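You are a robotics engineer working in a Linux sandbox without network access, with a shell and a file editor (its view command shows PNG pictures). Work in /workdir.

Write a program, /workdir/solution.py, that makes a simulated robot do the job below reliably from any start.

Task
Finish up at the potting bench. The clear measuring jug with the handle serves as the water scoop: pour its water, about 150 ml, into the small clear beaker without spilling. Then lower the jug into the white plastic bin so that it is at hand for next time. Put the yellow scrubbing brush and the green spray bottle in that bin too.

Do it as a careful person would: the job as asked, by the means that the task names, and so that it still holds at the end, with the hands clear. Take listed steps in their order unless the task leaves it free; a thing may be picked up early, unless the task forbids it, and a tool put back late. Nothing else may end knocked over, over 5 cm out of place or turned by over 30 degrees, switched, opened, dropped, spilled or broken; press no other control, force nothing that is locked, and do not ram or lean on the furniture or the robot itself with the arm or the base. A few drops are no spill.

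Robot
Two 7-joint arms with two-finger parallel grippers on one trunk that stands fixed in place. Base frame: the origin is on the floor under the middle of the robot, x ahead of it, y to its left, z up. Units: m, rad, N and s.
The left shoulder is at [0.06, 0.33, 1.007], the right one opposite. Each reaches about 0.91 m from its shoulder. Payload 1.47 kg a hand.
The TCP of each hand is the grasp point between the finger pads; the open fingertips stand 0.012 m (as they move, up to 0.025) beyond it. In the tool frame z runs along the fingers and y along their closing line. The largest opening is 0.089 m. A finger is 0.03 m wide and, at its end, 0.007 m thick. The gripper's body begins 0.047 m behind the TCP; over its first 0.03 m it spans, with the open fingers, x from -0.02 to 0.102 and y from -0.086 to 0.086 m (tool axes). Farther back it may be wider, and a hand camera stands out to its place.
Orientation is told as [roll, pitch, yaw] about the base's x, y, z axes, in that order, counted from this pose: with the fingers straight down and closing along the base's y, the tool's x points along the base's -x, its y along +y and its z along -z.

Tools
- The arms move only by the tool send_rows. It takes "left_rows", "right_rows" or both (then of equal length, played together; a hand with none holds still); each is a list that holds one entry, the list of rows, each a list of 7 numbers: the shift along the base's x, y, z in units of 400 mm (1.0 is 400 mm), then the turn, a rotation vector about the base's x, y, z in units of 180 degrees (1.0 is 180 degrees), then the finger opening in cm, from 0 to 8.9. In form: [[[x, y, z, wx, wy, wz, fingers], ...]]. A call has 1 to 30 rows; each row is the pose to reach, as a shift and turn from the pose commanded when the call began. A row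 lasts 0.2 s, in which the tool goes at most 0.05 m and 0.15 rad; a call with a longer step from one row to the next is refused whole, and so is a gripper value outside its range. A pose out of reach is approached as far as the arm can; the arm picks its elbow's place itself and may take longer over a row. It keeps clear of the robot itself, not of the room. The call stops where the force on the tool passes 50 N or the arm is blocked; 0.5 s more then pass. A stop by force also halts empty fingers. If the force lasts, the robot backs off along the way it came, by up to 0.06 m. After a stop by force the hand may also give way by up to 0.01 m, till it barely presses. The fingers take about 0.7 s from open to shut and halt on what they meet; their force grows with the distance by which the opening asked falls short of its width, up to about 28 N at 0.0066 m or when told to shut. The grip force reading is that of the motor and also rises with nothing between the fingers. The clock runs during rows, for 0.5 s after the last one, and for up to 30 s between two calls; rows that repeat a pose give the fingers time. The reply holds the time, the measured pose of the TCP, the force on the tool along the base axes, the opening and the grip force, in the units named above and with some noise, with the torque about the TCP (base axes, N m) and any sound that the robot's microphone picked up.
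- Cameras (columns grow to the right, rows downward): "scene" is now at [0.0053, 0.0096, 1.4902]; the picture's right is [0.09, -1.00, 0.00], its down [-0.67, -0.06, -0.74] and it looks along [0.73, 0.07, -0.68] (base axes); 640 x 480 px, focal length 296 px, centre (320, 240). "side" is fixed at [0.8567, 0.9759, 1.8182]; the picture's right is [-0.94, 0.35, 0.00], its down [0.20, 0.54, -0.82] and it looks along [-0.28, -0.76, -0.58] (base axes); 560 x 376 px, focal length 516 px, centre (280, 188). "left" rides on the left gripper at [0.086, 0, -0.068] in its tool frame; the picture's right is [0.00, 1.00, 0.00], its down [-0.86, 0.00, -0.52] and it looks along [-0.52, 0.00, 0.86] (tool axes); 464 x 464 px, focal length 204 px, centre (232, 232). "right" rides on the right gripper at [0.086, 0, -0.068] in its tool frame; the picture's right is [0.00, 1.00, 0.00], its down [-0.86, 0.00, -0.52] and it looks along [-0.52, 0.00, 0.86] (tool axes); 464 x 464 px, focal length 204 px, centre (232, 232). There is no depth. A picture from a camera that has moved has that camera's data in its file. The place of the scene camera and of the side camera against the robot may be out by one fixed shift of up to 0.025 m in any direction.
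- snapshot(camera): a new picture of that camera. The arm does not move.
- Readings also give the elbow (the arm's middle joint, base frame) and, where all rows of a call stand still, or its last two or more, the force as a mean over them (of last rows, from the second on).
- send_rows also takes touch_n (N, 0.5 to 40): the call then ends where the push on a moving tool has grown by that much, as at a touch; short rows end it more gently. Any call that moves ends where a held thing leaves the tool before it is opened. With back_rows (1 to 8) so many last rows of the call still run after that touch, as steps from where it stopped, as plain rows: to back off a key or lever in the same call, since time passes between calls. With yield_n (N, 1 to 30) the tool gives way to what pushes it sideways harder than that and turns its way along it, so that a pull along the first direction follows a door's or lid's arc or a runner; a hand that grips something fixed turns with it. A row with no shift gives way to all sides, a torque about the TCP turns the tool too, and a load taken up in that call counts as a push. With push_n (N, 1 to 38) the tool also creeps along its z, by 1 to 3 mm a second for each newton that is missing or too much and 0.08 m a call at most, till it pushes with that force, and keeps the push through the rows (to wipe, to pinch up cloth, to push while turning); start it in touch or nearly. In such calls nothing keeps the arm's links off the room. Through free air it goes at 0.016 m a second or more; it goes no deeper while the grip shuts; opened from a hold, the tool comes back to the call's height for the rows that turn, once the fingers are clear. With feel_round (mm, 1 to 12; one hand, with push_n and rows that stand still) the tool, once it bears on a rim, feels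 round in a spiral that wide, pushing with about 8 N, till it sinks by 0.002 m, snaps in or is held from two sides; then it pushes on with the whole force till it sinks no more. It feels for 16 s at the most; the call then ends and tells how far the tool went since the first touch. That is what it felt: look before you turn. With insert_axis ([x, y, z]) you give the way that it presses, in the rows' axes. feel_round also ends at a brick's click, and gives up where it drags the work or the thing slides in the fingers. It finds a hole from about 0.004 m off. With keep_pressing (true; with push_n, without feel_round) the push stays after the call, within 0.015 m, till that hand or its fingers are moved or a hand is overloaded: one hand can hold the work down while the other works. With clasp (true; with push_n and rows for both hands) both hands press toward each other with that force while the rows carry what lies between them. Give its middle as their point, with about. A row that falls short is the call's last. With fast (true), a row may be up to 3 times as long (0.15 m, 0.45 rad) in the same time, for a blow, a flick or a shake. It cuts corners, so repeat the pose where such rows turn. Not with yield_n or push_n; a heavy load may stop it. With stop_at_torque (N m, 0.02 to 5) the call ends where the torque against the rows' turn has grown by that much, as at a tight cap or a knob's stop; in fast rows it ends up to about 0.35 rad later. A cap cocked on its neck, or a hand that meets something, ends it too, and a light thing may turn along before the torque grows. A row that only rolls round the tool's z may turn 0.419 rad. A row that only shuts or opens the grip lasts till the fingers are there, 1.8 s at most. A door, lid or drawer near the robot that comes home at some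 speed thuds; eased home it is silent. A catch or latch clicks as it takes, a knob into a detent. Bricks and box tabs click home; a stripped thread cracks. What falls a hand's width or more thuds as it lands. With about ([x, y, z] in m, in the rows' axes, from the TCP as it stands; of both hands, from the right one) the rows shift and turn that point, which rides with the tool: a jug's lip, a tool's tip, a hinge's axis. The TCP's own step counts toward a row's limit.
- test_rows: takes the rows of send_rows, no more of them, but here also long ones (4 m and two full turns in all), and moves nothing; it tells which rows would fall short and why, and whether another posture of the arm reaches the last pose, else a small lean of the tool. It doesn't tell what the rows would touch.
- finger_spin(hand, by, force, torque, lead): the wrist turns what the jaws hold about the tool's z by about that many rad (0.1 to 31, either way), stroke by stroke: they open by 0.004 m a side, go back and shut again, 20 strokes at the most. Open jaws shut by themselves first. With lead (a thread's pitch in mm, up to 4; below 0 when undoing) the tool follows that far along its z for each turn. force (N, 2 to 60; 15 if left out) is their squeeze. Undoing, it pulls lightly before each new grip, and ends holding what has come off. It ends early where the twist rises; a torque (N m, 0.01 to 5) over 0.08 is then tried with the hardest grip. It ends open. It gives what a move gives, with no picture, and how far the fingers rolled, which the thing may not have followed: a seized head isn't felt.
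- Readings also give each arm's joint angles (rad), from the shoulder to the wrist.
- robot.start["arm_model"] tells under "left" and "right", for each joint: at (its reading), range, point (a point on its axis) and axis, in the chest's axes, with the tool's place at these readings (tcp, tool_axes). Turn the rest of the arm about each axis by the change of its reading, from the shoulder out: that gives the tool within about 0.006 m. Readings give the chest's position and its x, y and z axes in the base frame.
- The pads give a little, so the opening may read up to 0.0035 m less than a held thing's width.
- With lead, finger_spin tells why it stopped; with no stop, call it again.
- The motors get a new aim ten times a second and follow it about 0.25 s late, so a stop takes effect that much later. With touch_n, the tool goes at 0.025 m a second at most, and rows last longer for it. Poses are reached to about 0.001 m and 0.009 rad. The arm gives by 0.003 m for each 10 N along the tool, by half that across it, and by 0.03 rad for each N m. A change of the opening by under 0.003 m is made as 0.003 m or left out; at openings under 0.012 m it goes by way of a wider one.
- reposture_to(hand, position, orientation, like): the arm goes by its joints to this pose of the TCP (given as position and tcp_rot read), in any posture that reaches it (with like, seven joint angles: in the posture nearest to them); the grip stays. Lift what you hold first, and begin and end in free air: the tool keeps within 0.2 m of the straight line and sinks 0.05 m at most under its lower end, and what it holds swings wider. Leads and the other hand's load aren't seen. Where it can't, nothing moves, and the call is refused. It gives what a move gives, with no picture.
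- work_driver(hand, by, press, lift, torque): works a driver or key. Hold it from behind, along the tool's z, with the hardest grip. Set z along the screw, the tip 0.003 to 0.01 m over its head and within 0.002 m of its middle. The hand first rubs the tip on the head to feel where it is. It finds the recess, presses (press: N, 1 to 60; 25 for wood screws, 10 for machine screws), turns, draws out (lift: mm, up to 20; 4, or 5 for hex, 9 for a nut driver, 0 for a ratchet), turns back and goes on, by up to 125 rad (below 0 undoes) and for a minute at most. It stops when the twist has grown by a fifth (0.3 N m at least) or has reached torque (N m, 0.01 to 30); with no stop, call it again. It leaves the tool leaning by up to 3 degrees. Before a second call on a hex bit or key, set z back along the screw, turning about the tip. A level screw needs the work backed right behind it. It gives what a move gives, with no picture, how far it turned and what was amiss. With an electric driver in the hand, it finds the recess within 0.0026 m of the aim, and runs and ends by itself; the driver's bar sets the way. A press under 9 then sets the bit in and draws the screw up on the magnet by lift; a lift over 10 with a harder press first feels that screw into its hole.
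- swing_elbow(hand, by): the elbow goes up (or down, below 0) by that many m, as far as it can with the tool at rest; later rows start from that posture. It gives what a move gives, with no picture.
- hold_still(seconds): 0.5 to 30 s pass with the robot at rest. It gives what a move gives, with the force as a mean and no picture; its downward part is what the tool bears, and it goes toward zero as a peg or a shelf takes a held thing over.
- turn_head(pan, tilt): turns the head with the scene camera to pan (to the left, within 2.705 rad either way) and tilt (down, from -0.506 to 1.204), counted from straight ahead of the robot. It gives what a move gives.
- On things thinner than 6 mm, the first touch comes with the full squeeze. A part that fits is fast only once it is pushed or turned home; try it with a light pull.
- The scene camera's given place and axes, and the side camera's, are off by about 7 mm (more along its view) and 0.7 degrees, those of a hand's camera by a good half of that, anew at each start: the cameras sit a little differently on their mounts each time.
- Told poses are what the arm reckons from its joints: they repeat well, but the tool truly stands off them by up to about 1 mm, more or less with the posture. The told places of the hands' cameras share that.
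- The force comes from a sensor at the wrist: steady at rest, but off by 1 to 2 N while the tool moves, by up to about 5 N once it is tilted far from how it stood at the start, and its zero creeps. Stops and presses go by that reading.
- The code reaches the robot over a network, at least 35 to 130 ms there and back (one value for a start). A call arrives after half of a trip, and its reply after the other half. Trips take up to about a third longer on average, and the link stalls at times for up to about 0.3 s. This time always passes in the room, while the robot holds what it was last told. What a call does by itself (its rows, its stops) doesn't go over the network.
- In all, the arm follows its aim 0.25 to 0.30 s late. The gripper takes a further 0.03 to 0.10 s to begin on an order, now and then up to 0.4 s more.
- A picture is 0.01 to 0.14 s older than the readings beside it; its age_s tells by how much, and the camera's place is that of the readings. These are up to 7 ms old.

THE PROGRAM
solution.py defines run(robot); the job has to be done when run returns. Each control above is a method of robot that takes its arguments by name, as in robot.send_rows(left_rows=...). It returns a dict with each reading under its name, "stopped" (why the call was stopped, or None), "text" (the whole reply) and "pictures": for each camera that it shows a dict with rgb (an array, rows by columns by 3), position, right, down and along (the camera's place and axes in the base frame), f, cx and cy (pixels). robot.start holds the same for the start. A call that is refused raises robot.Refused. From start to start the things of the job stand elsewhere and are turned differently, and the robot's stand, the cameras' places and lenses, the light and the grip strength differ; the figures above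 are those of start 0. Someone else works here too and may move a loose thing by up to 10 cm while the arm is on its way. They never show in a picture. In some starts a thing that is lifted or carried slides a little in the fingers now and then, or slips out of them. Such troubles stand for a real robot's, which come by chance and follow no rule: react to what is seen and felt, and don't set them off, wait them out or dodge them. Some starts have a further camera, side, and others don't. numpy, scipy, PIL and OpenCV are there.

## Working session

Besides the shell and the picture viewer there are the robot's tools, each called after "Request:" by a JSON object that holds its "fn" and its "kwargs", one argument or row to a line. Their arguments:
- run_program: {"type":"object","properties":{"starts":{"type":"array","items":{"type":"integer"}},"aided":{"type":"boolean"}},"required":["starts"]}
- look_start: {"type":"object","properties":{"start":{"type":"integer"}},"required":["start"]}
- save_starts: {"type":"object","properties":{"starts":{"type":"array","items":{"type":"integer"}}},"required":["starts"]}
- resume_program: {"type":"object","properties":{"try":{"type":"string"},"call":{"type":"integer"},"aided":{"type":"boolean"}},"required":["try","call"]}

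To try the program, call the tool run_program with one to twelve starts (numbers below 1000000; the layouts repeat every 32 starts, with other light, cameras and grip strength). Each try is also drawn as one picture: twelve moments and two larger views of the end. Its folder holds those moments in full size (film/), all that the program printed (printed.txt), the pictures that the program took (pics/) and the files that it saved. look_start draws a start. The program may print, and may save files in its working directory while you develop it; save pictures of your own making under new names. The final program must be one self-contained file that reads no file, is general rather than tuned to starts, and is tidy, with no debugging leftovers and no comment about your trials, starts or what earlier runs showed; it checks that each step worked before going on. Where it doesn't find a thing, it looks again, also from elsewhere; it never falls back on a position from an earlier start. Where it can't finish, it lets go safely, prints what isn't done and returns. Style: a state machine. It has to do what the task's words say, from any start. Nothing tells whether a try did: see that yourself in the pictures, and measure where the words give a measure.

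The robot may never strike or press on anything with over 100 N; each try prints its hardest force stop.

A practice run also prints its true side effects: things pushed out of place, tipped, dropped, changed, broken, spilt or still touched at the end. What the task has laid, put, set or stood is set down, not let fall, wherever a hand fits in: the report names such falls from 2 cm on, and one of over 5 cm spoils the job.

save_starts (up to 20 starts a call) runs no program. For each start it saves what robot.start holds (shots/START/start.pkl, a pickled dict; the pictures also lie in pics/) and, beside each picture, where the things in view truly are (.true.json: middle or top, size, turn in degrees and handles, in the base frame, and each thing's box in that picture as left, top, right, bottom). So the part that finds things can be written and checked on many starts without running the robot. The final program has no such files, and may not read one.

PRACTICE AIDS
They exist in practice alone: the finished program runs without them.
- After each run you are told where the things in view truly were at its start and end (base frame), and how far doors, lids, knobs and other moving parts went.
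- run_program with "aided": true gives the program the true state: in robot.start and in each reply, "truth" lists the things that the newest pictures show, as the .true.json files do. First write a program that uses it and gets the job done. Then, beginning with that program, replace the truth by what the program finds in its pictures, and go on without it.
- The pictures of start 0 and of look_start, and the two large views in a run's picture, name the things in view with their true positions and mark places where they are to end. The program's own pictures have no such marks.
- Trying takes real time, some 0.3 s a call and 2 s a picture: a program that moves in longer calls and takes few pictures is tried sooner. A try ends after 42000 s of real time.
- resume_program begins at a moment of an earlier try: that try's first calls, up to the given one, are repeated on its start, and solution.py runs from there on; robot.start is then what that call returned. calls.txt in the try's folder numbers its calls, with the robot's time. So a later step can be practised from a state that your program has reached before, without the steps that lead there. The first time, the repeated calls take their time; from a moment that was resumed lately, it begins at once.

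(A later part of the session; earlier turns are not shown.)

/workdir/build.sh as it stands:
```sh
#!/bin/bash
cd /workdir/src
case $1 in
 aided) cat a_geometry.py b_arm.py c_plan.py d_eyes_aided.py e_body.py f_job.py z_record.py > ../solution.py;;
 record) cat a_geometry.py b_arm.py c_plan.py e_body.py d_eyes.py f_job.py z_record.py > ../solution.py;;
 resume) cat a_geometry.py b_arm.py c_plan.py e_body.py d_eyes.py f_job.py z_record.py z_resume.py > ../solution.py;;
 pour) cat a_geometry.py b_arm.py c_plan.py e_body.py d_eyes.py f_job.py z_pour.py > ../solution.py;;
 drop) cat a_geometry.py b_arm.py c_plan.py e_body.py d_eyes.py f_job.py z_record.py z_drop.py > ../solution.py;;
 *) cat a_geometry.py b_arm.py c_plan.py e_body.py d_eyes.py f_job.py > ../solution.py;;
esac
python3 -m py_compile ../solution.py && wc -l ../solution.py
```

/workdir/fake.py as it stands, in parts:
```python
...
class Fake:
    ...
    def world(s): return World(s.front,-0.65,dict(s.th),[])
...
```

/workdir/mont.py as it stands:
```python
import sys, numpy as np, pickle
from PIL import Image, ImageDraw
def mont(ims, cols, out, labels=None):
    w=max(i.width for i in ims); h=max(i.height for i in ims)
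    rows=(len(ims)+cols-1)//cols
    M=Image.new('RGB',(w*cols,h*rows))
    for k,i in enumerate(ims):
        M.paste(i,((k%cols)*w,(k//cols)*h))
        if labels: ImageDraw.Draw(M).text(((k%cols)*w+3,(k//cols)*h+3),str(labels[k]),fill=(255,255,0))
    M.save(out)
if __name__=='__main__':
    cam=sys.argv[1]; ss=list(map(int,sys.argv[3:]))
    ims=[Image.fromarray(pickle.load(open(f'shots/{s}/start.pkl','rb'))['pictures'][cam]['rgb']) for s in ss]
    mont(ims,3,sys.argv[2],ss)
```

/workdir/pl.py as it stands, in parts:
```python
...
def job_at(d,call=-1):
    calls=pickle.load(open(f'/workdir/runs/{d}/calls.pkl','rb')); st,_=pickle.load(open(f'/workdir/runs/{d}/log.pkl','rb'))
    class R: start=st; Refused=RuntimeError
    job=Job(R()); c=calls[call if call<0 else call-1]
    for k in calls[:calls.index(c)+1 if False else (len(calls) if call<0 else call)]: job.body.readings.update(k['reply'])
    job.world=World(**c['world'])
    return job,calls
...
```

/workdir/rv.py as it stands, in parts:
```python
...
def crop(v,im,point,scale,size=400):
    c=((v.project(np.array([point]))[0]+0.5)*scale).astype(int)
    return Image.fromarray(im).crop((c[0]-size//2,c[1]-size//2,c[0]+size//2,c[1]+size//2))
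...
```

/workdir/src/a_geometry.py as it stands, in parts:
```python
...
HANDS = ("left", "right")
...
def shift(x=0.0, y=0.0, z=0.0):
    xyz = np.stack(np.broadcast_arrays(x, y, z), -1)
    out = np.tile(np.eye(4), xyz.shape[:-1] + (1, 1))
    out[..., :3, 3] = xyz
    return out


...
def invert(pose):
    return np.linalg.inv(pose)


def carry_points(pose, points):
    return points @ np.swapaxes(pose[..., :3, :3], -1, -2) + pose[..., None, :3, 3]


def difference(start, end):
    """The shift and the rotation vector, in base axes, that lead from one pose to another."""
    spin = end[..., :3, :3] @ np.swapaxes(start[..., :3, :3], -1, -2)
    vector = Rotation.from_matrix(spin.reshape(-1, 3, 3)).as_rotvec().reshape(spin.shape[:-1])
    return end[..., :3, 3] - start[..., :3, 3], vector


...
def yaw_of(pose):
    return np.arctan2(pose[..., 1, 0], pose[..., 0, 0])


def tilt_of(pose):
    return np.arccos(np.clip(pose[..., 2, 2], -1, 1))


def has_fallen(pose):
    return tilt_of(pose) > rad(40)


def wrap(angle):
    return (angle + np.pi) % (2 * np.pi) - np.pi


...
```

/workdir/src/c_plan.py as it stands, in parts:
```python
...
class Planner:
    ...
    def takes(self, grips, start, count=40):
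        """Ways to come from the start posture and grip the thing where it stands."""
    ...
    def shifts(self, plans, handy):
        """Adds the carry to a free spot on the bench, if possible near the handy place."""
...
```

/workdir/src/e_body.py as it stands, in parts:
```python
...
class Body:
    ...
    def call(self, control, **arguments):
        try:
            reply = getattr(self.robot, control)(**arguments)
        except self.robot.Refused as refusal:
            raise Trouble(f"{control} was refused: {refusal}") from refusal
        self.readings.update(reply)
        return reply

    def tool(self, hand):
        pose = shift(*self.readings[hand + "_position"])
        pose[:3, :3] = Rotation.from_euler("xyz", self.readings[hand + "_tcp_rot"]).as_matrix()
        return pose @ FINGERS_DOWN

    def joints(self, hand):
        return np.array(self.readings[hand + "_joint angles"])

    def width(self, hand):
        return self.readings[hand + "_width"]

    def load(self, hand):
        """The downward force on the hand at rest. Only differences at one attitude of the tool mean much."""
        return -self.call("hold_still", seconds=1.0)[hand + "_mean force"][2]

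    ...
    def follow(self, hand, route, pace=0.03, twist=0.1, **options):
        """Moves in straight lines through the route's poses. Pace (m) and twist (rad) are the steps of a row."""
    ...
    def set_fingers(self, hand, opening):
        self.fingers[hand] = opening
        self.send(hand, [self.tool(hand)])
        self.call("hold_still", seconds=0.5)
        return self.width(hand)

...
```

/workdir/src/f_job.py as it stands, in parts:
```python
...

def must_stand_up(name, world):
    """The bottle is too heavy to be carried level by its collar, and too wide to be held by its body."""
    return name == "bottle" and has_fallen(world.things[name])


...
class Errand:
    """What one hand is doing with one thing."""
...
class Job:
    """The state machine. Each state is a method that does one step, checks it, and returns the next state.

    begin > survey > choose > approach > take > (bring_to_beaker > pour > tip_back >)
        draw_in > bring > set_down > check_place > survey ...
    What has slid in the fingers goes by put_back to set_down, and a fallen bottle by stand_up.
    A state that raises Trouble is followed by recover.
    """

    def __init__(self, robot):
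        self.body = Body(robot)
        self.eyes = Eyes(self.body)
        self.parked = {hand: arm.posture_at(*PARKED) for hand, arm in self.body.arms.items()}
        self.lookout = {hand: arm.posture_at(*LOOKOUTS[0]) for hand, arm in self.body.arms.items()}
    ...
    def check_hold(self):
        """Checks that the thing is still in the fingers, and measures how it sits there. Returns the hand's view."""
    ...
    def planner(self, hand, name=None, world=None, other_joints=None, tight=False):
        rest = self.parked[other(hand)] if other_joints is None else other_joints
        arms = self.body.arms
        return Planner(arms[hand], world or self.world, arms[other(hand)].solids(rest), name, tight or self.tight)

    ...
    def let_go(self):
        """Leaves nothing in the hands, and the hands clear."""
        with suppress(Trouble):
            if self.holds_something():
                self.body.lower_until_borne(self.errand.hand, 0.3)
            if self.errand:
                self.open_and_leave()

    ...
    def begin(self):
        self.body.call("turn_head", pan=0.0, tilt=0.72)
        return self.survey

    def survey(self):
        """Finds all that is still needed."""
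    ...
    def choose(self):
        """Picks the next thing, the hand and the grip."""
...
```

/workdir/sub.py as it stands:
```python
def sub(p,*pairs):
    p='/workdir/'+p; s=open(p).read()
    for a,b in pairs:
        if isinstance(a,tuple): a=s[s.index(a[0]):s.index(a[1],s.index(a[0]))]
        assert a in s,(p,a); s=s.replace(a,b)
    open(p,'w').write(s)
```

View /workdir/v/a.png

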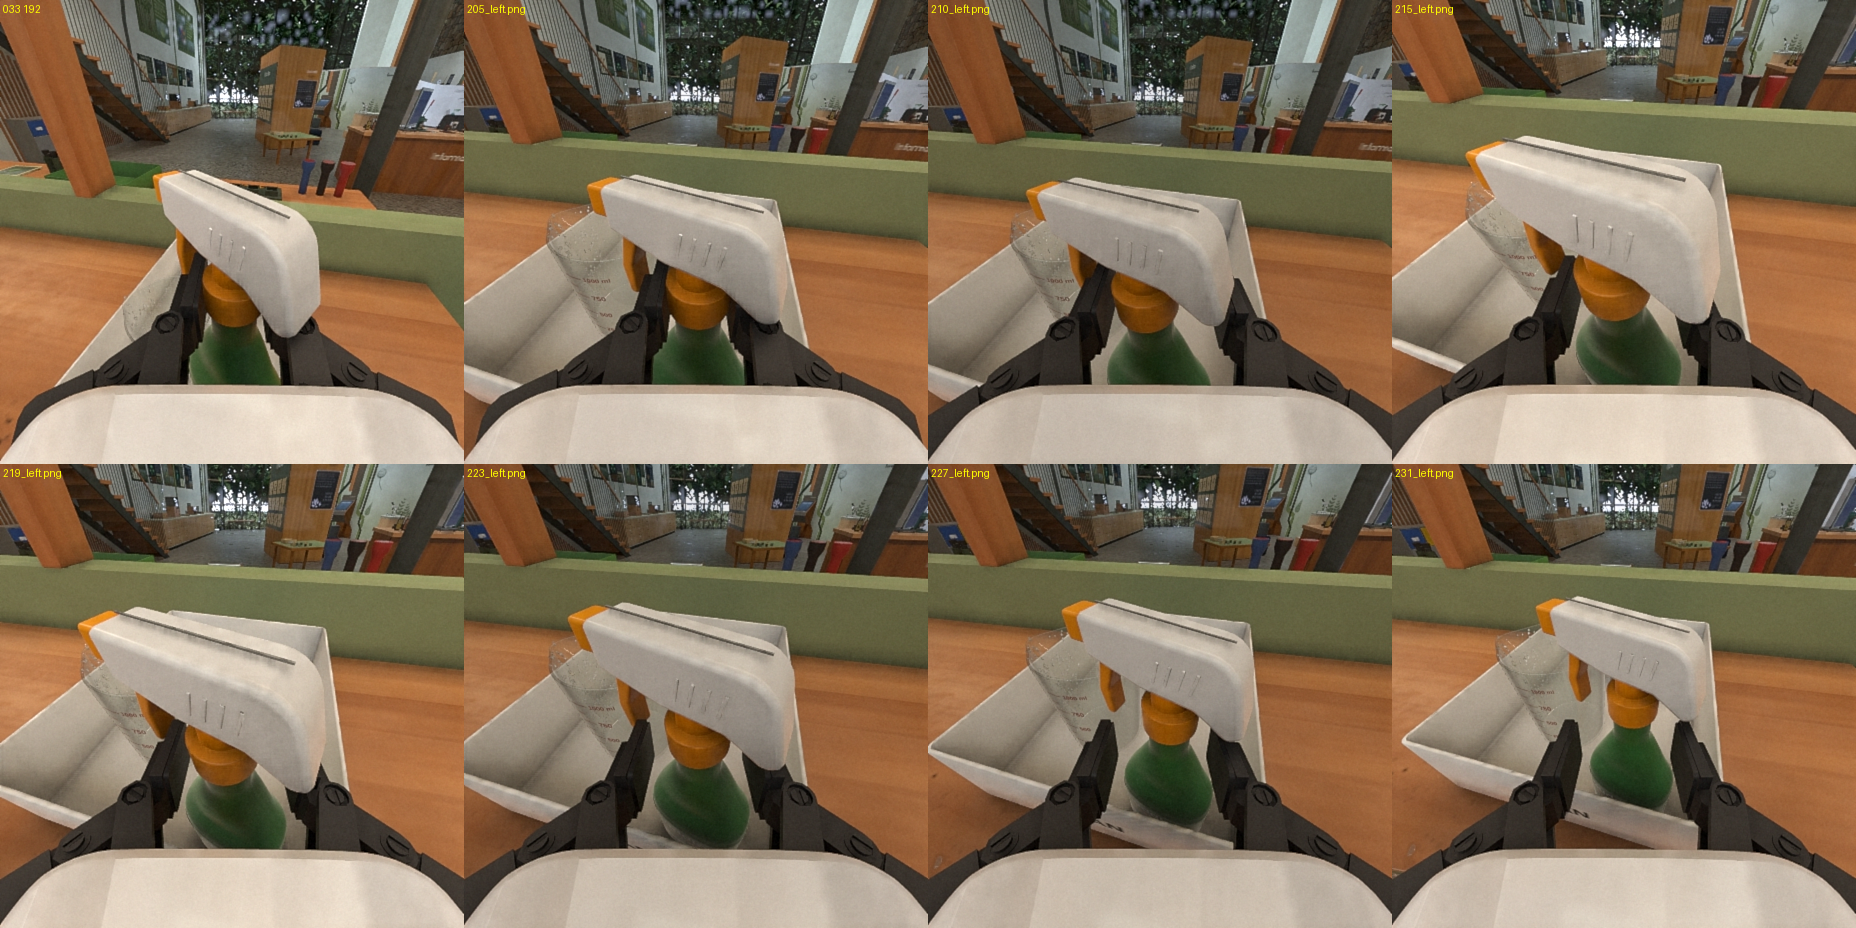

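```bash
cd /workdir && export OMP_NUM_THREADS=1 && cat > w7.py <<'EOF'
from pl import *
import collections
rows=collections.defaultdict(list)
for r in sorted(glob.glob('runs/0[123][0-9]_start*')):
    d=r[5:]
    try: calls=pickle.load(open(r+'/calls.pkl','rb'))
    except Exception as e: continue
    if not calls or 'errand' not in calls[0]: continue
    seg=None
    for i,c in enumerate(calls):
        e=c['errand']
        if e and e['name']=='bottle' and e['hold'] is not None and 'grip' in e:
            if seg is None: seg=dict(g=e['grip'],w=[],i=i+1,st=[])
            seg['hold']=e['hold']
            w=c['reply'].get(e['hand']+'_width')
            if w is not None and w<0.04: seg['w'].append(w)
            s=[t for t in c['tags'] if t in('take','draw_in','bring','put_back','stand_up','recover')]
            if s and s[-1] not in seg['st']: seg['st'].append(s[-1])
        elif seg:
            g=seg['g']; z=g[:3,2]; around=abs(round(np.degrees(np.arctan2(-z[1],-z[0])))); lean=round(np.degrees(np.arccos(-z[2])))
            D=invert(seg['hold'])@g   # thing now, relative to the thing as gripped
            m=(seg['hold']-g)[:3,3]; s=difference(g,seg['hold'])[1]
            key=('collar' if g[2,3]<0.17 else 'head',around,lean)
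            rows[key].append((d.replace('_start','/'),seg['i'],np.round(1000*m).astype(int).tolist(),np.round(np.degrees(s)).astype(int).tolist(),round(1000*seg['w'][-1]) if seg['w'] else None,seg['st'][1:]))
            seg=None
for k in sorted(rows):
    big=[x for x in rows[k] if np.abs(x[2]).max()>6 or np.abs(x[3]).max()>6]
    print(k,len(rows[k]),'slid',len(big))
    for x in big: print('    ',*x)
EOF
timeout 550 python3 w7.py
```

```text
('collar', 25, 78) 21 slid 6
     017/29 164 [0, 0, 13] [1, 0, 0] 32 []
     017/7 188 [5, 3, 19] [-1, 2, 0] 32 ['draw_in', 'bring', 'recover']
     022/1 132 [0, -1, 13] [4, 2, -3] 32 ['draw_in', 'bring']
     025/3210 174 [-2, 0, 16] [6, 13, 0] 32 ['draw_in', 'bring']
     030/3215 152 [3, -3, 19] [2, 20, 2] 34 ['draw_in', 'bring']
     031/3242 189 [1, 0, 19] [7, 13, 4] 32 ['draw_in', 'bring']
('collar', 45, 78) 16 slid 3
     015/5 149 [0, 0, 15] [0, 0, 0] 33 []
     022/21 107 [0, 0, 12] [4, 2, 0] 32 ['draw_in', 'bring']
     030/3214 109 [2, 2, 16] [-9, 7, 0] 32 ['draw_in', 'put_back']
('collar', 65, 66) 2 slid 0
('collar', 65, 78) 12 slid 0
('collar', 85, 66) 2 slid 1
     030/3219 106 [0, -1, 5] [-9, -1, 4] 32 ['draw_in', 'bring']
('collar', 85, 78) 18 slid 4
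     017/23 149 [0, 4, 24] [1, -1, -1] 32 ['draw_in', 'bring', 'recover']
     023/68 106 [1, -2, 16] [-5, 7, 3] 34 ['put_back']
     023/68 137 [0, -1, 16] [-4, 2, 3] 32 ['draw_in', 'bring']
     031/3230 238 [0, -2, 12] [-3, 3, 0] 33 ['put_back']
('collar', 90, 52) 3 slid 1
     017/25 239 [0, -9, 1] [0, 0, 0] 0 ['draw_in', 'bring', 'recover']
('collar', 90, 90) 1 slid 0
('collar', 100, 66) 5 slid 1
     031/3248 111 [-1, -11, 22] [10, 1, -1] 32 ['draw_in', 'bring']
('collar', 100, 78) 7 slid 1
     017/31 188 [0, 1, 19] [0, 0, 0] 34 []
('head', 180, 55) 3 slid 1
     016/13 105 [1, 0, -7] [0, 0, 1] 24 ['bring']
('head', 180, 70) 10 slid 1
     031/3230 182 [2, 0, 27] [0, 0, 0] 24 ['put_back']
('head', 180, 82) 3 slid 0
```

```bash
cd /workdir && cat > src/z_slide.py <<'EOF'


def run(robot):
    import json
    exp = json.load(open("/workdir/exp.json"))
    np.set_printoptions(precision=3, suppress=True, linewidth=200)
    job = Job(robot); body = job.body
    job.begin(); job.survey(); job.stowed = {"jug", "brush"}; job.times_emptied, job.water_out = 1, 1.5
    dice = np.random.default_rng(int(abs(body.joints("left")).sum() * 1e4))
    def angle(g): return abs(round(np.degrees(np.arctan2(-g.tool[1, 2], -g.tool[0, 2]))))
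    def truth(label, look=True):
        hand = job.errand.hand if job.errand else "left"
        r = body.call("snapshot", camera=hand); t = next((x for x in r.get("truth") or [] if x["name"] == "plant mister"), None)
        print(f"   {label} t={r['time_s']:.0f} w={1000*body.width(hand):.0f}", t and (t["centre"], "yaw", t["yaw"], "tilt", t.get("tilt"), "foot", t["foot_top_z"][0]), "F", r[hand + "_contact_force"])
    wants = exp["angles"]; done = 0
    for trial in range(exp["trials"] * 2):
        if done >= exp["trials"]: break
        want, nxt = wants[done % len(wants)], wants[(done + 1) % len(wants)]
        try:
            job.errand = None; job.errands_begun["bottle"] = 1; job.tight = False; job.given_up = {}
            if "bottle" not in job.world.things: break
            if has_fallen(job.world.things["bottle"]):
                state = job.choose()
                if job.errand is None: break
                inject = False
            else:
                best = None
                for inject in (True, False):
                    for hand in HANDS:
                        grips = [g for g in job.grips["bottle"] if not inject or (g.catches and angle(g) == want)]
                        p = job.planner(hand, "bottle"); takes = p.takes(grips, job.lookout[hand], 8)
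                        ways = p.shifts(takes, (0.6, 0.22 * p.arm.outward))
                        if len(ways):
                            off = np.abs(np.abs(np.degrees(wrap(yaw_of(ways.goal) - np.pi))) - (nxt if inject else want))
                            k = np.argmin(ways.cost + 0.1 * off); c = ways.cost[k] + 0.1 * off[k]
                            if best is None or c < best[0]: best = (c, Errand("bottle", hand, grips[ways.choice[k]], ways.hover[k], ways.goal[k]))
                    if best: break
                if not best: print("no way"); break
                job.errand = best[1]; state = job.approach
            e = job.errand; print(f"trial {done} around {angle(e.grip)} {e.hand} inject {inject}")
            injected = not inject
            for _ in range(30):
                name = state.__name__
                if name in ("survey", "choose"): break
                try:
                    if name == "bring" and not injected:
                        injected = True; done += 1
                        body.follow(e.hand, [shift(z=0.02) @ body.tool(e.hand)], pace=0.01)
                        T = body.tool(e.hand); step = np.r_[dice.normal(0, 0.008, 2), 0] - 0.008 * T[:3, 2] * (1, 1, 0)
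                        n = int(dice.integers(1, 4)); wide = dice.choice([3.55, 3.7])
                        rows = [[*(step * k / 0.4), 0, 0, 0, wide if 1 < k <= 1 + n else 0] for k in range(1, 7)]
                        body.call("send_rows", **{e.hand + "_rows": [rows]}); body.set_fingers(e.hand, 0.0)
                        truth("slid"); job.check_hold()
                        m, s = difference(e.grip.tool, e.hold); P = job.world.things["bottle"]
                        print("   est", np.round(1000 * m), np.round(np.degrees(s)), carry_points(P, np.array([[-0.0075, 0, 0.1125]]))[0], round(np.degrees(yaw_of(P))), round(np.degrees(tilt_of(P))))
                        if e.has_slid and dice.random() < 0.5: state = job.put_back; continue
                    if name == "check_place": truth("left")
                    state = state()
                except Trouble as trouble:
                    print(f"   Trouble in {name}: {str(trouble)[:90]}"); state = job.recover
            if job.errand is None or job.errand.hold is None and "bottle" not in job.world.things or name == "survey" and has_fallen(job.world.things["bottle"]) or "Trouble" in locals():
                job.survey()
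        except Trouble as trouble:
            print("broken", trouble); job.let_go(); job.survey()
    job.let_go()
EOF
python3 - <<'EOF'
s=open('/workdir/build.sh').read()
if 'slide)' not in s:
    s=s.replace(" drop)"," slide) cat a_geometry.py b_arm.py c_plan.py e_body.py d_eyes.py f_job.py z_slide.py > ../solution.py;;\n drop)")
    open('/workdir/build.sh','w').write(s)
EOF
echo '{"angles":[45,25,45,65],"trials":8}' > exp.json && ./build.sh slide
```

```text
2120 ../solution.py
```

Request:
{"fn": "run_program", "kwargs": {
  "starts": [1,10],
  "aided": true
}}

```text
start 1: the program crashed; ended at 62 s after 36 calls; force stops 0; side effects: none; picture: runs/035_start1/film.png
truly, at the start (base frame, m): measuring jug middle [0.522, 0.221, 0.972], turned -42.0 degrees; lab beaker middle [0.47, -0.03, 0.947], turned -121.0 degrees; linen basket middle [0.751, -0.135, 0.95], turned -94.0 degrees; bench brush middle [0.607, -0.434, 0.942], turned -10.0 degrees; plant mister middle [0.775, 0.194, 1.012], turned -126.0 degrees
truly, at the end (base frame, m): measuring jug middle [0.522, 0.221, 0.972], turned -42.0 degrees; lab beaker middle [0.47, -0.03, 0.947], turned -121.0 degrees; linen basket middle [0.751, -0.135, 0.95], turned -94.0 degrees; bench brush middle [0.607, -0.434, 0.942], turned -10.0 degrees; plant mister middle [0.751, 0.164, 1.012], turned -120.0 degrees; plant mister trigger middle [0.767, 0.19, 1.08], turned to -0.0 degrees (shut 0.0, open 20.0)
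truly, parts that move: plant mister trigger turns from 0 (shut) to 20 (open) degrees: -0 at the start, -0 to -0 on the way, -0 at the end
trial 0 around 25 left inject False
Traceback (most recent call last):
  File "solution.py", line 2112, in run
    if name == "check_place": truth("left")
                              ~~~~~^^^^^^^^
  File "solution.py", line 2069, in truth
    print(f"   {label} t={r['time_s']:.0f} w={1000*body.width(hand):.0f}", t and (t["centre"], "yaw", t["yaw"], "tilt", t.get("tilt"), "foot", t["foot_top_z"][0]), "F", r[hand + "_contact_force"])
                          ~^^^^^^^^^^
KeyError: 'time_s'

start 10: the program crashed; ended at 49 s after 28 calls; force stops 0; side effects: plant mister is still touched; picture: runs/035_start10/film.png
truly, at the start (base frame, m): measuring jug middle [0.577, 0.065, 0.972], turned 12.0 degrees; lab beaker middle [0.446, -0.092, 0.947], turned -57.0 degrees; linen basket middle [0.709, -0.237, 0.95], turned -169.0 degrees; bench brush middle [0.434, -0.398, 0.942], turned 127.0 degrees; plant mister middle [0.763, 0.19, 1.012], turned 139.0 degrees; plant mister trigger middle [0.787, 0.17, 1.08], turned to -0.0 degrees (shut 0.0, open 20.0)
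truly, at the end (base frame, m): measuring jug middle [0.577, 0.065, 0.972], turned 12.0 degrees; lab beaker middle [0.446, -0.092, 0.947], turned -57.0 degrees; linen basket middle [0.709, -0.237, 0.95], turned -169.0 degrees; bench brush middle [0.434, -0.398, 0.942], turned 127.0 degrees; plant mister middle [0.768, 0.226, 1.039], turned 150.0 degrees; plant mister trigger middle [0.812, 0.203, 1.095], turned to -0.0 degrees (shut 0.0, open 20.0); moss tray middle [0.618, 0.6, 0.918], turned -90.0 degrees
truly, parts that move: plant mister trigger turns from 0 (shut) to 20 (open) degrees: -0 at the start, -0 to -0 on the way, -0 at the end
trial 0 around 45 left inject True
Traceback (most recent call last):
  File "solution.py", line 2108, in run
    truth("slid"); job.check_hold()
    ~~~~~^^^^^^^^
  File "solution.py", line 2069, in truth
    print(f"   {label} t={r['time_s']:.0f} w={1000*body.width(hand):.0f}", t and (t["centre"], "yaw", t["yaw"], "tilt", t.get("tilt"), "foot", t["foot_top_z"][0]), "F", r[hand + "_contact_force"])
                          ~^^^^^^^^^^
KeyError: 'time_s'
```

```bash
cd /workdir && python3 - <<'EOF'
from sub import sub
sub('src/z_slide.py',("t={r['time_s']:.0f}","t={body.readings['time_s']:.0f}"),('r[hand + "_contact_force"]','body.readings[hand + "_contact_force"]'),('t["foot_top_z"][0]','t.get("foot_top_z")'))
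EOF
./build.sh slide
```

```text
2120 ../solution.py
```

Request:
{"fn": "run_program", "kwargs": {
  "starts": [1,10],
  "aided": true
}}

```text
start 1: the program ran to its end; ended at 412 s after 274 calls; force stops 0; side effects: plant mister on the floor; linen basket was pushed out of place; picture: runs/036_start1/film.png
truly, at the start (base frame, m): measuring jug middle [0.522, 0.221, 0.972], turned -42.0 degrees; lab beaker middle [0.47, -0.03, 0.947], turned -121.0 degrees; linen basket middle [0.751, -0.135, 0.95], turned -94.0 degrees; bench brush middle [0.607, -0.434, 0.942], turned -10.0 degrees; plant mister middle [0.775, 0.194, 1.012], turned -126.0 degrees
truly, at the end (base frame, m): measuring jug middle [0.513, 0.327, 0.972], turned -150.0 degrees; lab beaker middle [0.47, -0.03, 0.947], turned -121.0 degrees; linen basket middle [0.739, -0.263, 0.95], turned -73.0 degrees; bench brush middle [0.61, -0.489, 0.942], turned -9.0 degrees; plant mister middle [0.37, 0.426, 0.022], turned -30.0 degrees
truly, parts that move: plant mister trigger turns from 0 (shut) to 20 (open) degrees: -0 at the start, -0 to -0 on the way, -0 at the end
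, [0.9, 1.125]) F [-1.6, 1.6, -0.6]
trial 0 around 45 left inject True
   slid t=92 w=35 ([0.719, 0.036, 1.04], 'yaw', -110.0, 'tilt', 21, 'foot', [0.915, 1.165]) F [-1.7, 1.0, -6.1]
   est [ 5. -1. 17.] [ 8. 22. -5.] [0.725 0.039 1.037] -112 24
   left t=111 w=56 ([0.675, 0.007, 1.013], 'yaw', -106.0, 'tilt', 1, 'foot', [0.9, 1.126]) F [-1.3, 1.1, -0.8]
trial 1 around 25 right inject True
   slid t=147 w=33 ([0.646, 0.013, 1.044], 'yaw', -104.0, 'tilt', 6, 'foot', [0.927, 1.161]) F [0.1, 0.0, -5.3]
   est [-0. -0. 14.] [ 1.  5. -2.] [0.649 0.018 1.042] -104 5
   left t=162 w=56 ([0.635, -0.005, 1.013], 'yaw', -101.0, 'tilt', 1, 'foot', [0.9, 1.125]) F [0.2, 0.3, 0.0]
trial 2 around 45 left inject True
   slid t=195 w=32 ([0.551, -0.114, 1.049], 'yaw', -103.0, 'tilt', 2, 'foot', [0.935, 1.163]) F [-1.8, 1.8, -1.0]
   est [0. 0. 0.] [0. 0. 0.] [ 0.554 -0.112  1.058] -100 0
   Trouble in bring: the bin has been moved
   left t=225 w=56 ([0.748, 0.116, 1.012], 'yaw', -121.0, 'tilt', 0, 'foot', [0.9, 1.125]) F [-1.5, 1.7, -0.9]
trial 3 around 65 left inject True
   slid t=250 w=35 ([0.752, 0.172, 1.041], 'yaw', -116.0, 'tilt', 17, 'foot', [0.917, 1.165]) F [-1.9, 0.9, -6.0]
   est [ 3.  0. 17.] [ 9. 16. -3.] [0.757 0.173 1.039] -114 18
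   Trouble in set_down: the left hand was stopped: stopped in row 7 (left hand): the force on the tool changed by 
trial 4 around 45 left inject True
   Trouble in approach: the spray bottle has been moved
trial 4 around 25 right inject False
   Trouble in approach: the left arm did not get to its posture
trial 4 around 25 right inject False
   Trouble in approach: the left arm did not get to its posture
trial 4 around 25 right inject False
   Trouble in approach: the spray bottle does not show where it was
trial 4 around 25 right inject False
   Trouble in approach: the spray bottle does not show where it was
trial 4 around 25 right inject False
   Trouble in approach: the spray bottle does not show where it was
trial 4 around 25 right inject False
   Trouble in approach: the spray bottle does not show where it was
trial 4 around 25 right inject False
   Trouble in approach: the spray bottle does not show where it was
trial 4 around 25 right inject False
   Trouble in approach: the spray bottle does not show where it was
trial 4 around 25 right inject False
   Trouble in approach: the spray bottle does not show where it was
trial 4 around 25 right inject False
   Trouble in approach: the spray bottle does not show where it was

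start 10: the program ran to its end; ended at 328 s after 216 calls; force stops 0; side effects: plant mister was dropped, not set down; picture: runs/036_start10/film.png
truly, at the start (base frame, m): measuring jug middle [0.577, 0.065, 0.972], turned 12.0 degrees; lab beaker middle [0.446, -0.092, 0.947], turned -57.0 degrees; linen basket middle [0.709, -0.237, 0.95], turned -169.0 degrees; bench brush middle [0.434, -0.398, 0.942], turned 127.0 degrees; plant mister middle [0.763, 0.19, 1.012], turned 139.0 degrees; plant mister trigger middle [0.787, 0.17, 1.08], turned to -0.0 degrees (shut 0.0, open 20.0)
truly, at the end (base frame, m): measuring jug middle [0.577, 0.065, 0.972], turned 12.0 degrees; lab beaker middle [0.446, -0.092, 0.947], turned -57.0 degrees; linen basket middle [0.709, -0.237, 0.95], turned -169.0 degrees; bench brush middle [0.434, -0.398, 0.942], turned 127.0 degrees; plant mister middle [0.711, 0.446, 0.922], turned 120.0 degrees
truly, parts that move: plant mister trigger turns from 0 (shut) to 20 (open) degrees: -0 at the start, -0 to -0 on the way, -0 at the end
trial 0 around 45 left inject True
   slid t=50 w=35 ([0.767, 0.222, 1.04], 'yaw', 142.0, 'tilt', 16, 'foot', [0.918, 1.163]) F [0.0, 0.2, 0.1]
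   est [ 3.  1. 18.] [-2. 16. -3.] [0.769 0.216 1.038] 142 16
   left t=69 w=56 ([0.739, 0.237, 1.012], 'yaw', 142.0, 'tilt', 0, 'foot', [0.9, 1.125]) F [0.0, 0.2, 0.2]
trial 1 around 25 left inject True
   slid t=94 w=35 ([0.758, 0.368, 1.04], 'yaw', 152.0, 'tilt', 13, 'foot', [0.918, 1.163]) F [0.1, 0.3, 0.1]
   est [ 4.  0. 16.] [-7. 14. -7.] [0.762 0.363 1.038] 150 16
   left t=118 w=56 ([0.591, 0.237, 1.012], 'yaw', 122.0, 'tilt', 0, 'foot', [0.9, 1.125]) F [0.1, 0.3, 0.2]
trial 2 around 45 left inject True
   slid t=142 w=35 ([0.668, 0.316, 1.039], 'yaw', 126.0, 'tilt', 20, 'foot', [0.916, 1.162]) F [0.3, 0.3, -5.2]
   est [ 3.  1. 15.] [-0. 19. -1.] [0.669 0.307 1.04 ] 125 19
   left t=160 w=56 ([0.629, 0.36, 1.052], 'yaw', 126.0, 'tilt', 18, 'foot', [0.929, 1.175]) F [0.3, 0.0, -5.4]
trial 3 around 65 left inject True
   Trouble in approach: the spray bottle has been moved
trial 3 around 85 left inject False
   Trouble in approach: the spray bottle does not show where it was
trial 3 around 85 left inject False
   Trouble in approach: the spray bottle does not show where it was
trial 3 around 85 left inject False
   Trouble in approach: the spray bottle does not show where it was
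trial 3 around 85 left inject False
   Trouble in approach: the spray bottle does not show where it was
trial 3 around 85 left inject False
   Trouble in approach: the spray bottle does not show where it was
trial 3 around 85 left inject False
   Trouble in approach: the spray bottle does not show where it was
trial 3 around 85 left inject False
   Trouble in approach: the spray bottle does not show where it was
trial 3 around 85 left inject False
   Trouble in approach: the spray bottle does not show where it was
trial 3 around 85 left inject False
   Trouble in approach: the spray bottle does not show where it was
trial 3 around 85 left inject False
   Trouble in approach: the spray bottle does not show where it was
trial 3 around 85 left inject False
   Trouble in approach: the spray bottle does not show where it was
trial 3 around 85 left inject False
   Trouble in approach: the spray bottle does not show where it was
```

```bash
cd /workdir && for d in 036_start10 036_start1; do echo == $d; cat runs/$d/calls.txt | tr '\n' ';' | sed 's/ s / /g' | cut -c1500-4200; echo; ls runs/$d/pics | grep png | tr '\n' ' '; echo; done
```

```text
== 036_start10
6 hold_still;84 132.3 send_rows;85 133.4 hold_still;86 133.5 snapshot;87 135.2 send_rows;88 136.8 hold_still;89 136.8 snapshot;90 138.7 send_rows;91 140.5 send_rows;92 141.3 send_rows;93 142.4 hold_still;94 142.5 snapshot;95 142.6 snapshot;96 145.1 hold_still;97 148.8 send_rows;98 149.6 send_rows;99 151.2 hold_still;100 153.0 send_rows;101 154.1 hold_still;102 158.6 send_rows;103 160.2 send_rows;104 160.3 snapshot;105 160.3 snapshot;106 162.9 send_rows;107 164.0 hold_still;108 165.2 send_rows;109 166.6 reposture_to;110 171.0 reposture_to;111 171.9 reposture_to;112 172.0 snapshot;113 174.0 hold_still;114 174.8 send_rows;115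 175.9 hold_still;116 178.3 send_rows;117 181.4 send_rows;118 182.5 hold_still;119 184.9 reposture_to;120 186.2 reposture_to;121 186.3 snapshot;122 188.3 hold_still;123 189.1 send_rows;124 190.2 hold_still;125 192.7 send_rows;126 195.7 send_rows;127 196.8 hold_still;128 198.1 reposture_to;129 198.2 snapshot;130 200.1 hold_still;131 200.9 send_rows;132 202.0 hold_still;133 204.5 send_rows;134 207.7 send_rows;135 208.7 hold_still;136 210.0 reposture_to;137 210.1 snapshot;138 212.1 hold_still;139 212.9 send_rows;140 214.0 hold_still;141 216.5 send_rows;142 219.7 send_rows;143 220.8 hold_still;144 222.0 reposture_to;145 222.1 snapshot;146 224.1 hold_still;147 224.9 send_rows;148 226.0 hold_still;149 228.4 send_rows;150 231.6 send_rows;151 232.7 hold_still;152 234.1 reposture_to;153 234.2 snapshot;154 236.1 hold_still;155 237.0 send_rows;156 238.0 hold_still;157 240.5 send_rows;158 243.6 send_rows;159 244.7 hold_still;160 245.9 reposture_to;161 246.0 snapshot;162 248.0 hold_still;163 248.8 send_rows;164 249.9 hold_still;165 252.3 send_rows;166 255.5 send_rows;167 256.6 hold_still;168 257.8 reposture_to;169 257.9 snapshot;170 259.9 hold_still;171 260.7 send_rows;172 261.8 hold_still;173 264.2 send_rows;174 267.4 send_rows;175 268.5 hold_still;176 269.8 reposture_to;177 269.9 snapshot;178 271.8 hold_still;179 272.6 send_rows;180 273.7 hold_still;181 276.2 send_rows;182 279.3 send_rows;183 280.4 hold_still;184 281.7 reposture_to;185 281.8 snapshot;186 283.8 hold_still;187 284.6 send_rows;188 285.7 hold_still;189 288.2 send_rows;190 291.3 send_rows;191 292.4 hold_still;192 293.9 reposture_to;193 293.9 snapshot;194 295.9 hold_still;195 296.7 send_rows;196 297.8 hold_still;197 300.2 send_rows;198 303.4 send_rows;199 304.5 hold_still;200 305.8 reposture_to;201 305.9 snapshot;202 307.8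 hold_still;203 308.6 send_rows;204 309.7 hold_still;205 312.2 send_rows;206 315.2 send_rows;207 316.3 hold_still;208 317.6 reposture_to;209 317.7 snapshot;210 319.7 hold_still;211 320.5 send_rows;212 321.6 hold_still;213 324.0 send_rows;214 324.8 send_rows;215 325.9 

000_left.png 000_right.png 000_scene.png 000_side.png 007_left.png 009_right.png 010_scene.png 017_left.png 019_left.png 025_left.png 029_left.png 035_left.png 036_left.png 049_left.png 050_left.png 055_left.png 057_left.png 063_left.png 067_left.png 073_left.png 074_left.png 077_left.png 078_right.png 079_scene.png 091_left.png 092_left.png 097_left.png 099_left.png 105_left.png 109_left.png 114_left.png 115_left.png 126_left.png 127_left.png 136_left.png 146_left.png 155_left.png 164_left.png 173_left.png 182_left.png 191_left.png 200_left.png 209_left.png 217_left.png 226_left.png 235_left.png 244_left.png 
== 036_start1
83 133.0 send_rows;84 134.6 hold_still;85 136.6 send_rows;86 137.8 hold_still;87 137.8 snapshot;88 139.4 send_rows;89 141.0 hold_still;90 141.1 snapshot;91 142.9 send_rows;92 144.7 send_rows;93 145.6 send_rows;94 146.6 hold_still;95 146.7 snapshot;96 146.8 snapshot;97 149.1 send_rows;98 150.7 hold_still;99 153.5 send_rows;100 154.3 send_rows;101 155.9 hold_still;102 157.4 send_rows;103 158.4 hold_still;104 160.1 send_rows;105 162.5 send_rows;106 162.6 snapshot;107 162.7 snapshot;108 167.5 reposture_to;109 168.3 send_rows;110 169.4 hold_still;111 174.3 reposture_to;112 175.8 reposture_to;113 175.8 snapshot;114 177.6 send_rows;115 177.7 snapshot;116 181.5 send_rows;117 183.1 hold_still;118 184.3 send_rows;119 185.4 hold_still;120 185.5 snapshot;121 187.1 send_rows;122 188.7 hold_still;123 188.8 snapshot;124 190.7 send_rows;125 193.3 send_rows;126 194.2 send_rows;127 195.2 hold_still;128 195.3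 snapshot;129 195.4 snapshot;130 200.7 send_rows;131 200.8 snapshot;132 201.4 snapshot;133 201.5 snapshot;134 203.4 hold_still;135 203.5 snapshot;136 204.1 snapshot;137 204.2 snapshot;138 207.5 send_rows;139 207.5 snapshot;140 208.2 snapshot;141 208.3 snapshot;142 209.7 send_rows;143 211.3 hold_still;144 216.2 send_rows;145 217.0 send_rows;146 218.6 hold_still;147 220.0 send_rows;148 221.1 hold_still;149 222.5 send_rows;150 225.0 send_rows;151 225.1 snapshot;152 225.2 snapshot;153 228.4 send_rows;154 229.5 hold_still;155 231.0 reposture_to;156 231.1 snapshot;157 232.8 send_rows;158 232.9 snapshot;159 236.8 send_rows;160 238.3 hold_still;161 239.6 send_rows;162 240.6 hold_still;163 240.7 snapshot;164 242.3 send_rows;165 243.9 hold_still;166 244.0 snapshot;167 245.8 send_rows;168 247.7 send_rows;169 248.5 send_rows;170 249.6 hold_still;171 249.6 snapshot;172 249.7 snapshot;173 253.1 send_rows;174 253.2 snapshot;175 253.9 snapshot;176 254.0 snapshot;177 255.4 send_rows;178 256.9 hold_still;179 258.2 send_rows;180 259.1 send_rows;181 260.6 hold_still;182 262.5 send_rows;183 263.6 hold_still;184 265.5 send_rows;185 267.1 hold_still;186 267.9 send_rows;187 269.0 hold_still;188 271.5 send_rows;189 274.9 send_rows;190 276.0 hold_still;191 278.6 reposture_to;192 278.7 snapshot;193 280.9 hold_still;194 281.7 send_rows;195 282.8 hold_still;196 285.3 send_rows;197 290.1 reposture_to;198 291.7 hold_still;199 292.6 send_rows;200 293.6 hold_still;201 296.1 send_rows;202 301.7 reposture_to;203 303.2 hold_still;204 304.1 send_rows;205 305.2 hold_still;206 306.4 send_rows;207 311.8 reposture_to;208 312.7 send_rows;209 313.8 hold_still;210 317.2 reposture_to;211 317.2 snapshot;212 319.1 hold_still;213 320.8 send_rows;214 321.9 hold_still;215 324.3 send_rows;216 327.5 send_rows;217 328.6

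000_left.png 000_right.png 000_scene.png 000_side.png 007_left.png 008_right.png 009_scene.png 016_left.png 018_left.png 024_left.png 028_left.png 030_left.png 031_right.png 032_scene.png 034_left.png 035_right.png 036_scene.png 048_left.png 049_left.png 054_left.png 056_left.png 062_left.png 066_left.png 072_left.png 073_left.png 086_left.png 087_left.png 096_right.png 099_right.png 105_right.png 108_right.png 114_right.png 115_right.png 127_right.png 128_right.png 135_left.png 137_left.png 143_left.png 146_left.png 152_left.png 153_left.png 155_left.png 156_right.png 157_scene.png 159_left.png 160_right.png 161_scene.png 163_left.png 164_right.png 165_scene.png 176_left.png 177_left.png 181_left.png 184_left.png 189_left.png 192_left.png 198_left.png 199_left.png 201_left.png 202_right.png 203_scene.png 220_left.png 241_right.png 250_right.png 259_right.png 268_right.png 276_right.png 285_right.png 293_right.png 302_right.png 
```

```bash
cd /workdir && python3 - <<'EOF'
import json
from PIL import Image
from mont import mont
L=[('036_start10',n) for n in ('036_left','050_left','074_left','077_left','109_left','115_left','127_left','136_left')]+[('036_start1',n) for n in ('073_left','192_left','199_left','201_left','202_right','203_scene','220_left','241_right')]
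ims=[]
for d,n in L:
    im=Image.open(f'runs/{d}/pics/{n}.png').convert('RGB')
    ims.append(im.crop((88,8,552,472)) if 'scene' in n else im)
    j=json.load(open(f'runs/{d}/pics/{n}.json')); print(d,n,j['position'],j['along'])
mont(ims,4,'v/a.png',[d[4:]+' '+n for d,n in L])
EOF
```

```text
036_start10 036_left [0.7698, 0.2718, 1.198] [0.0602, -0.7275, -0.6835]
036_start10 050_left [0.7132, 0.4214, 1.1789] [0.0957, -0.7239, -0.6832]
036_start10 074_left [0.7388, 0.4163, 1.1974] [0.3462, -0.6418, -0.6843]
036_start10 077_left [0.5657, 0.3171, 1.2041] [0.094, -0.8317, -0.5473]
036_start10 109_left [0.5973, 0.2956, 1.1771] [-0.1498, -0.7166, -0.6813]
036_start10 115_left [0.6843, 0.3563, 1.1973] [-0.1455, -0.7173, -0.6815]
036_start10 127_left [0.6541, 0.4006, 1.2098] [-0.1305, -0.7199, -0.6817]
036_start10 136_left [0.4747, 0.2982, 1.2081] [0.5456, 0.1688, -0.8208]
036_start1 073_left [0.6813, 0.0296, 1.1974] [0.6994, 0.2023, -0.6855]
036_start1 192_left [0.6892, 0.1123, 1.1778] [0.7275, -0.0476, -0.6844]
036_start1 199_left [0.7108, 0.177, 1.1979] [0.7294, -0.0416, -0.6829]
036_start1 201_left [0.5457, 0.1509, 1.1966] [0.8846, -0.0106, -0.4662]
036_start1 202_right [0.3, -0.5787, 1.3903] [0.2981, 0.1819, -0.9371]
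036_start1 203_scene [0.0072, -0.0002, 1.4925] [0.7516, -0.0014, -0.6596]
036_start1 220_left [0.4504, 0.1119, 1.1791] [0.7051, 0.1885, -0.6836]
036_start1 241_right [0.5655, -0.0366, 1.1803] [-0.2484, 0.6869, -0.6829]
```

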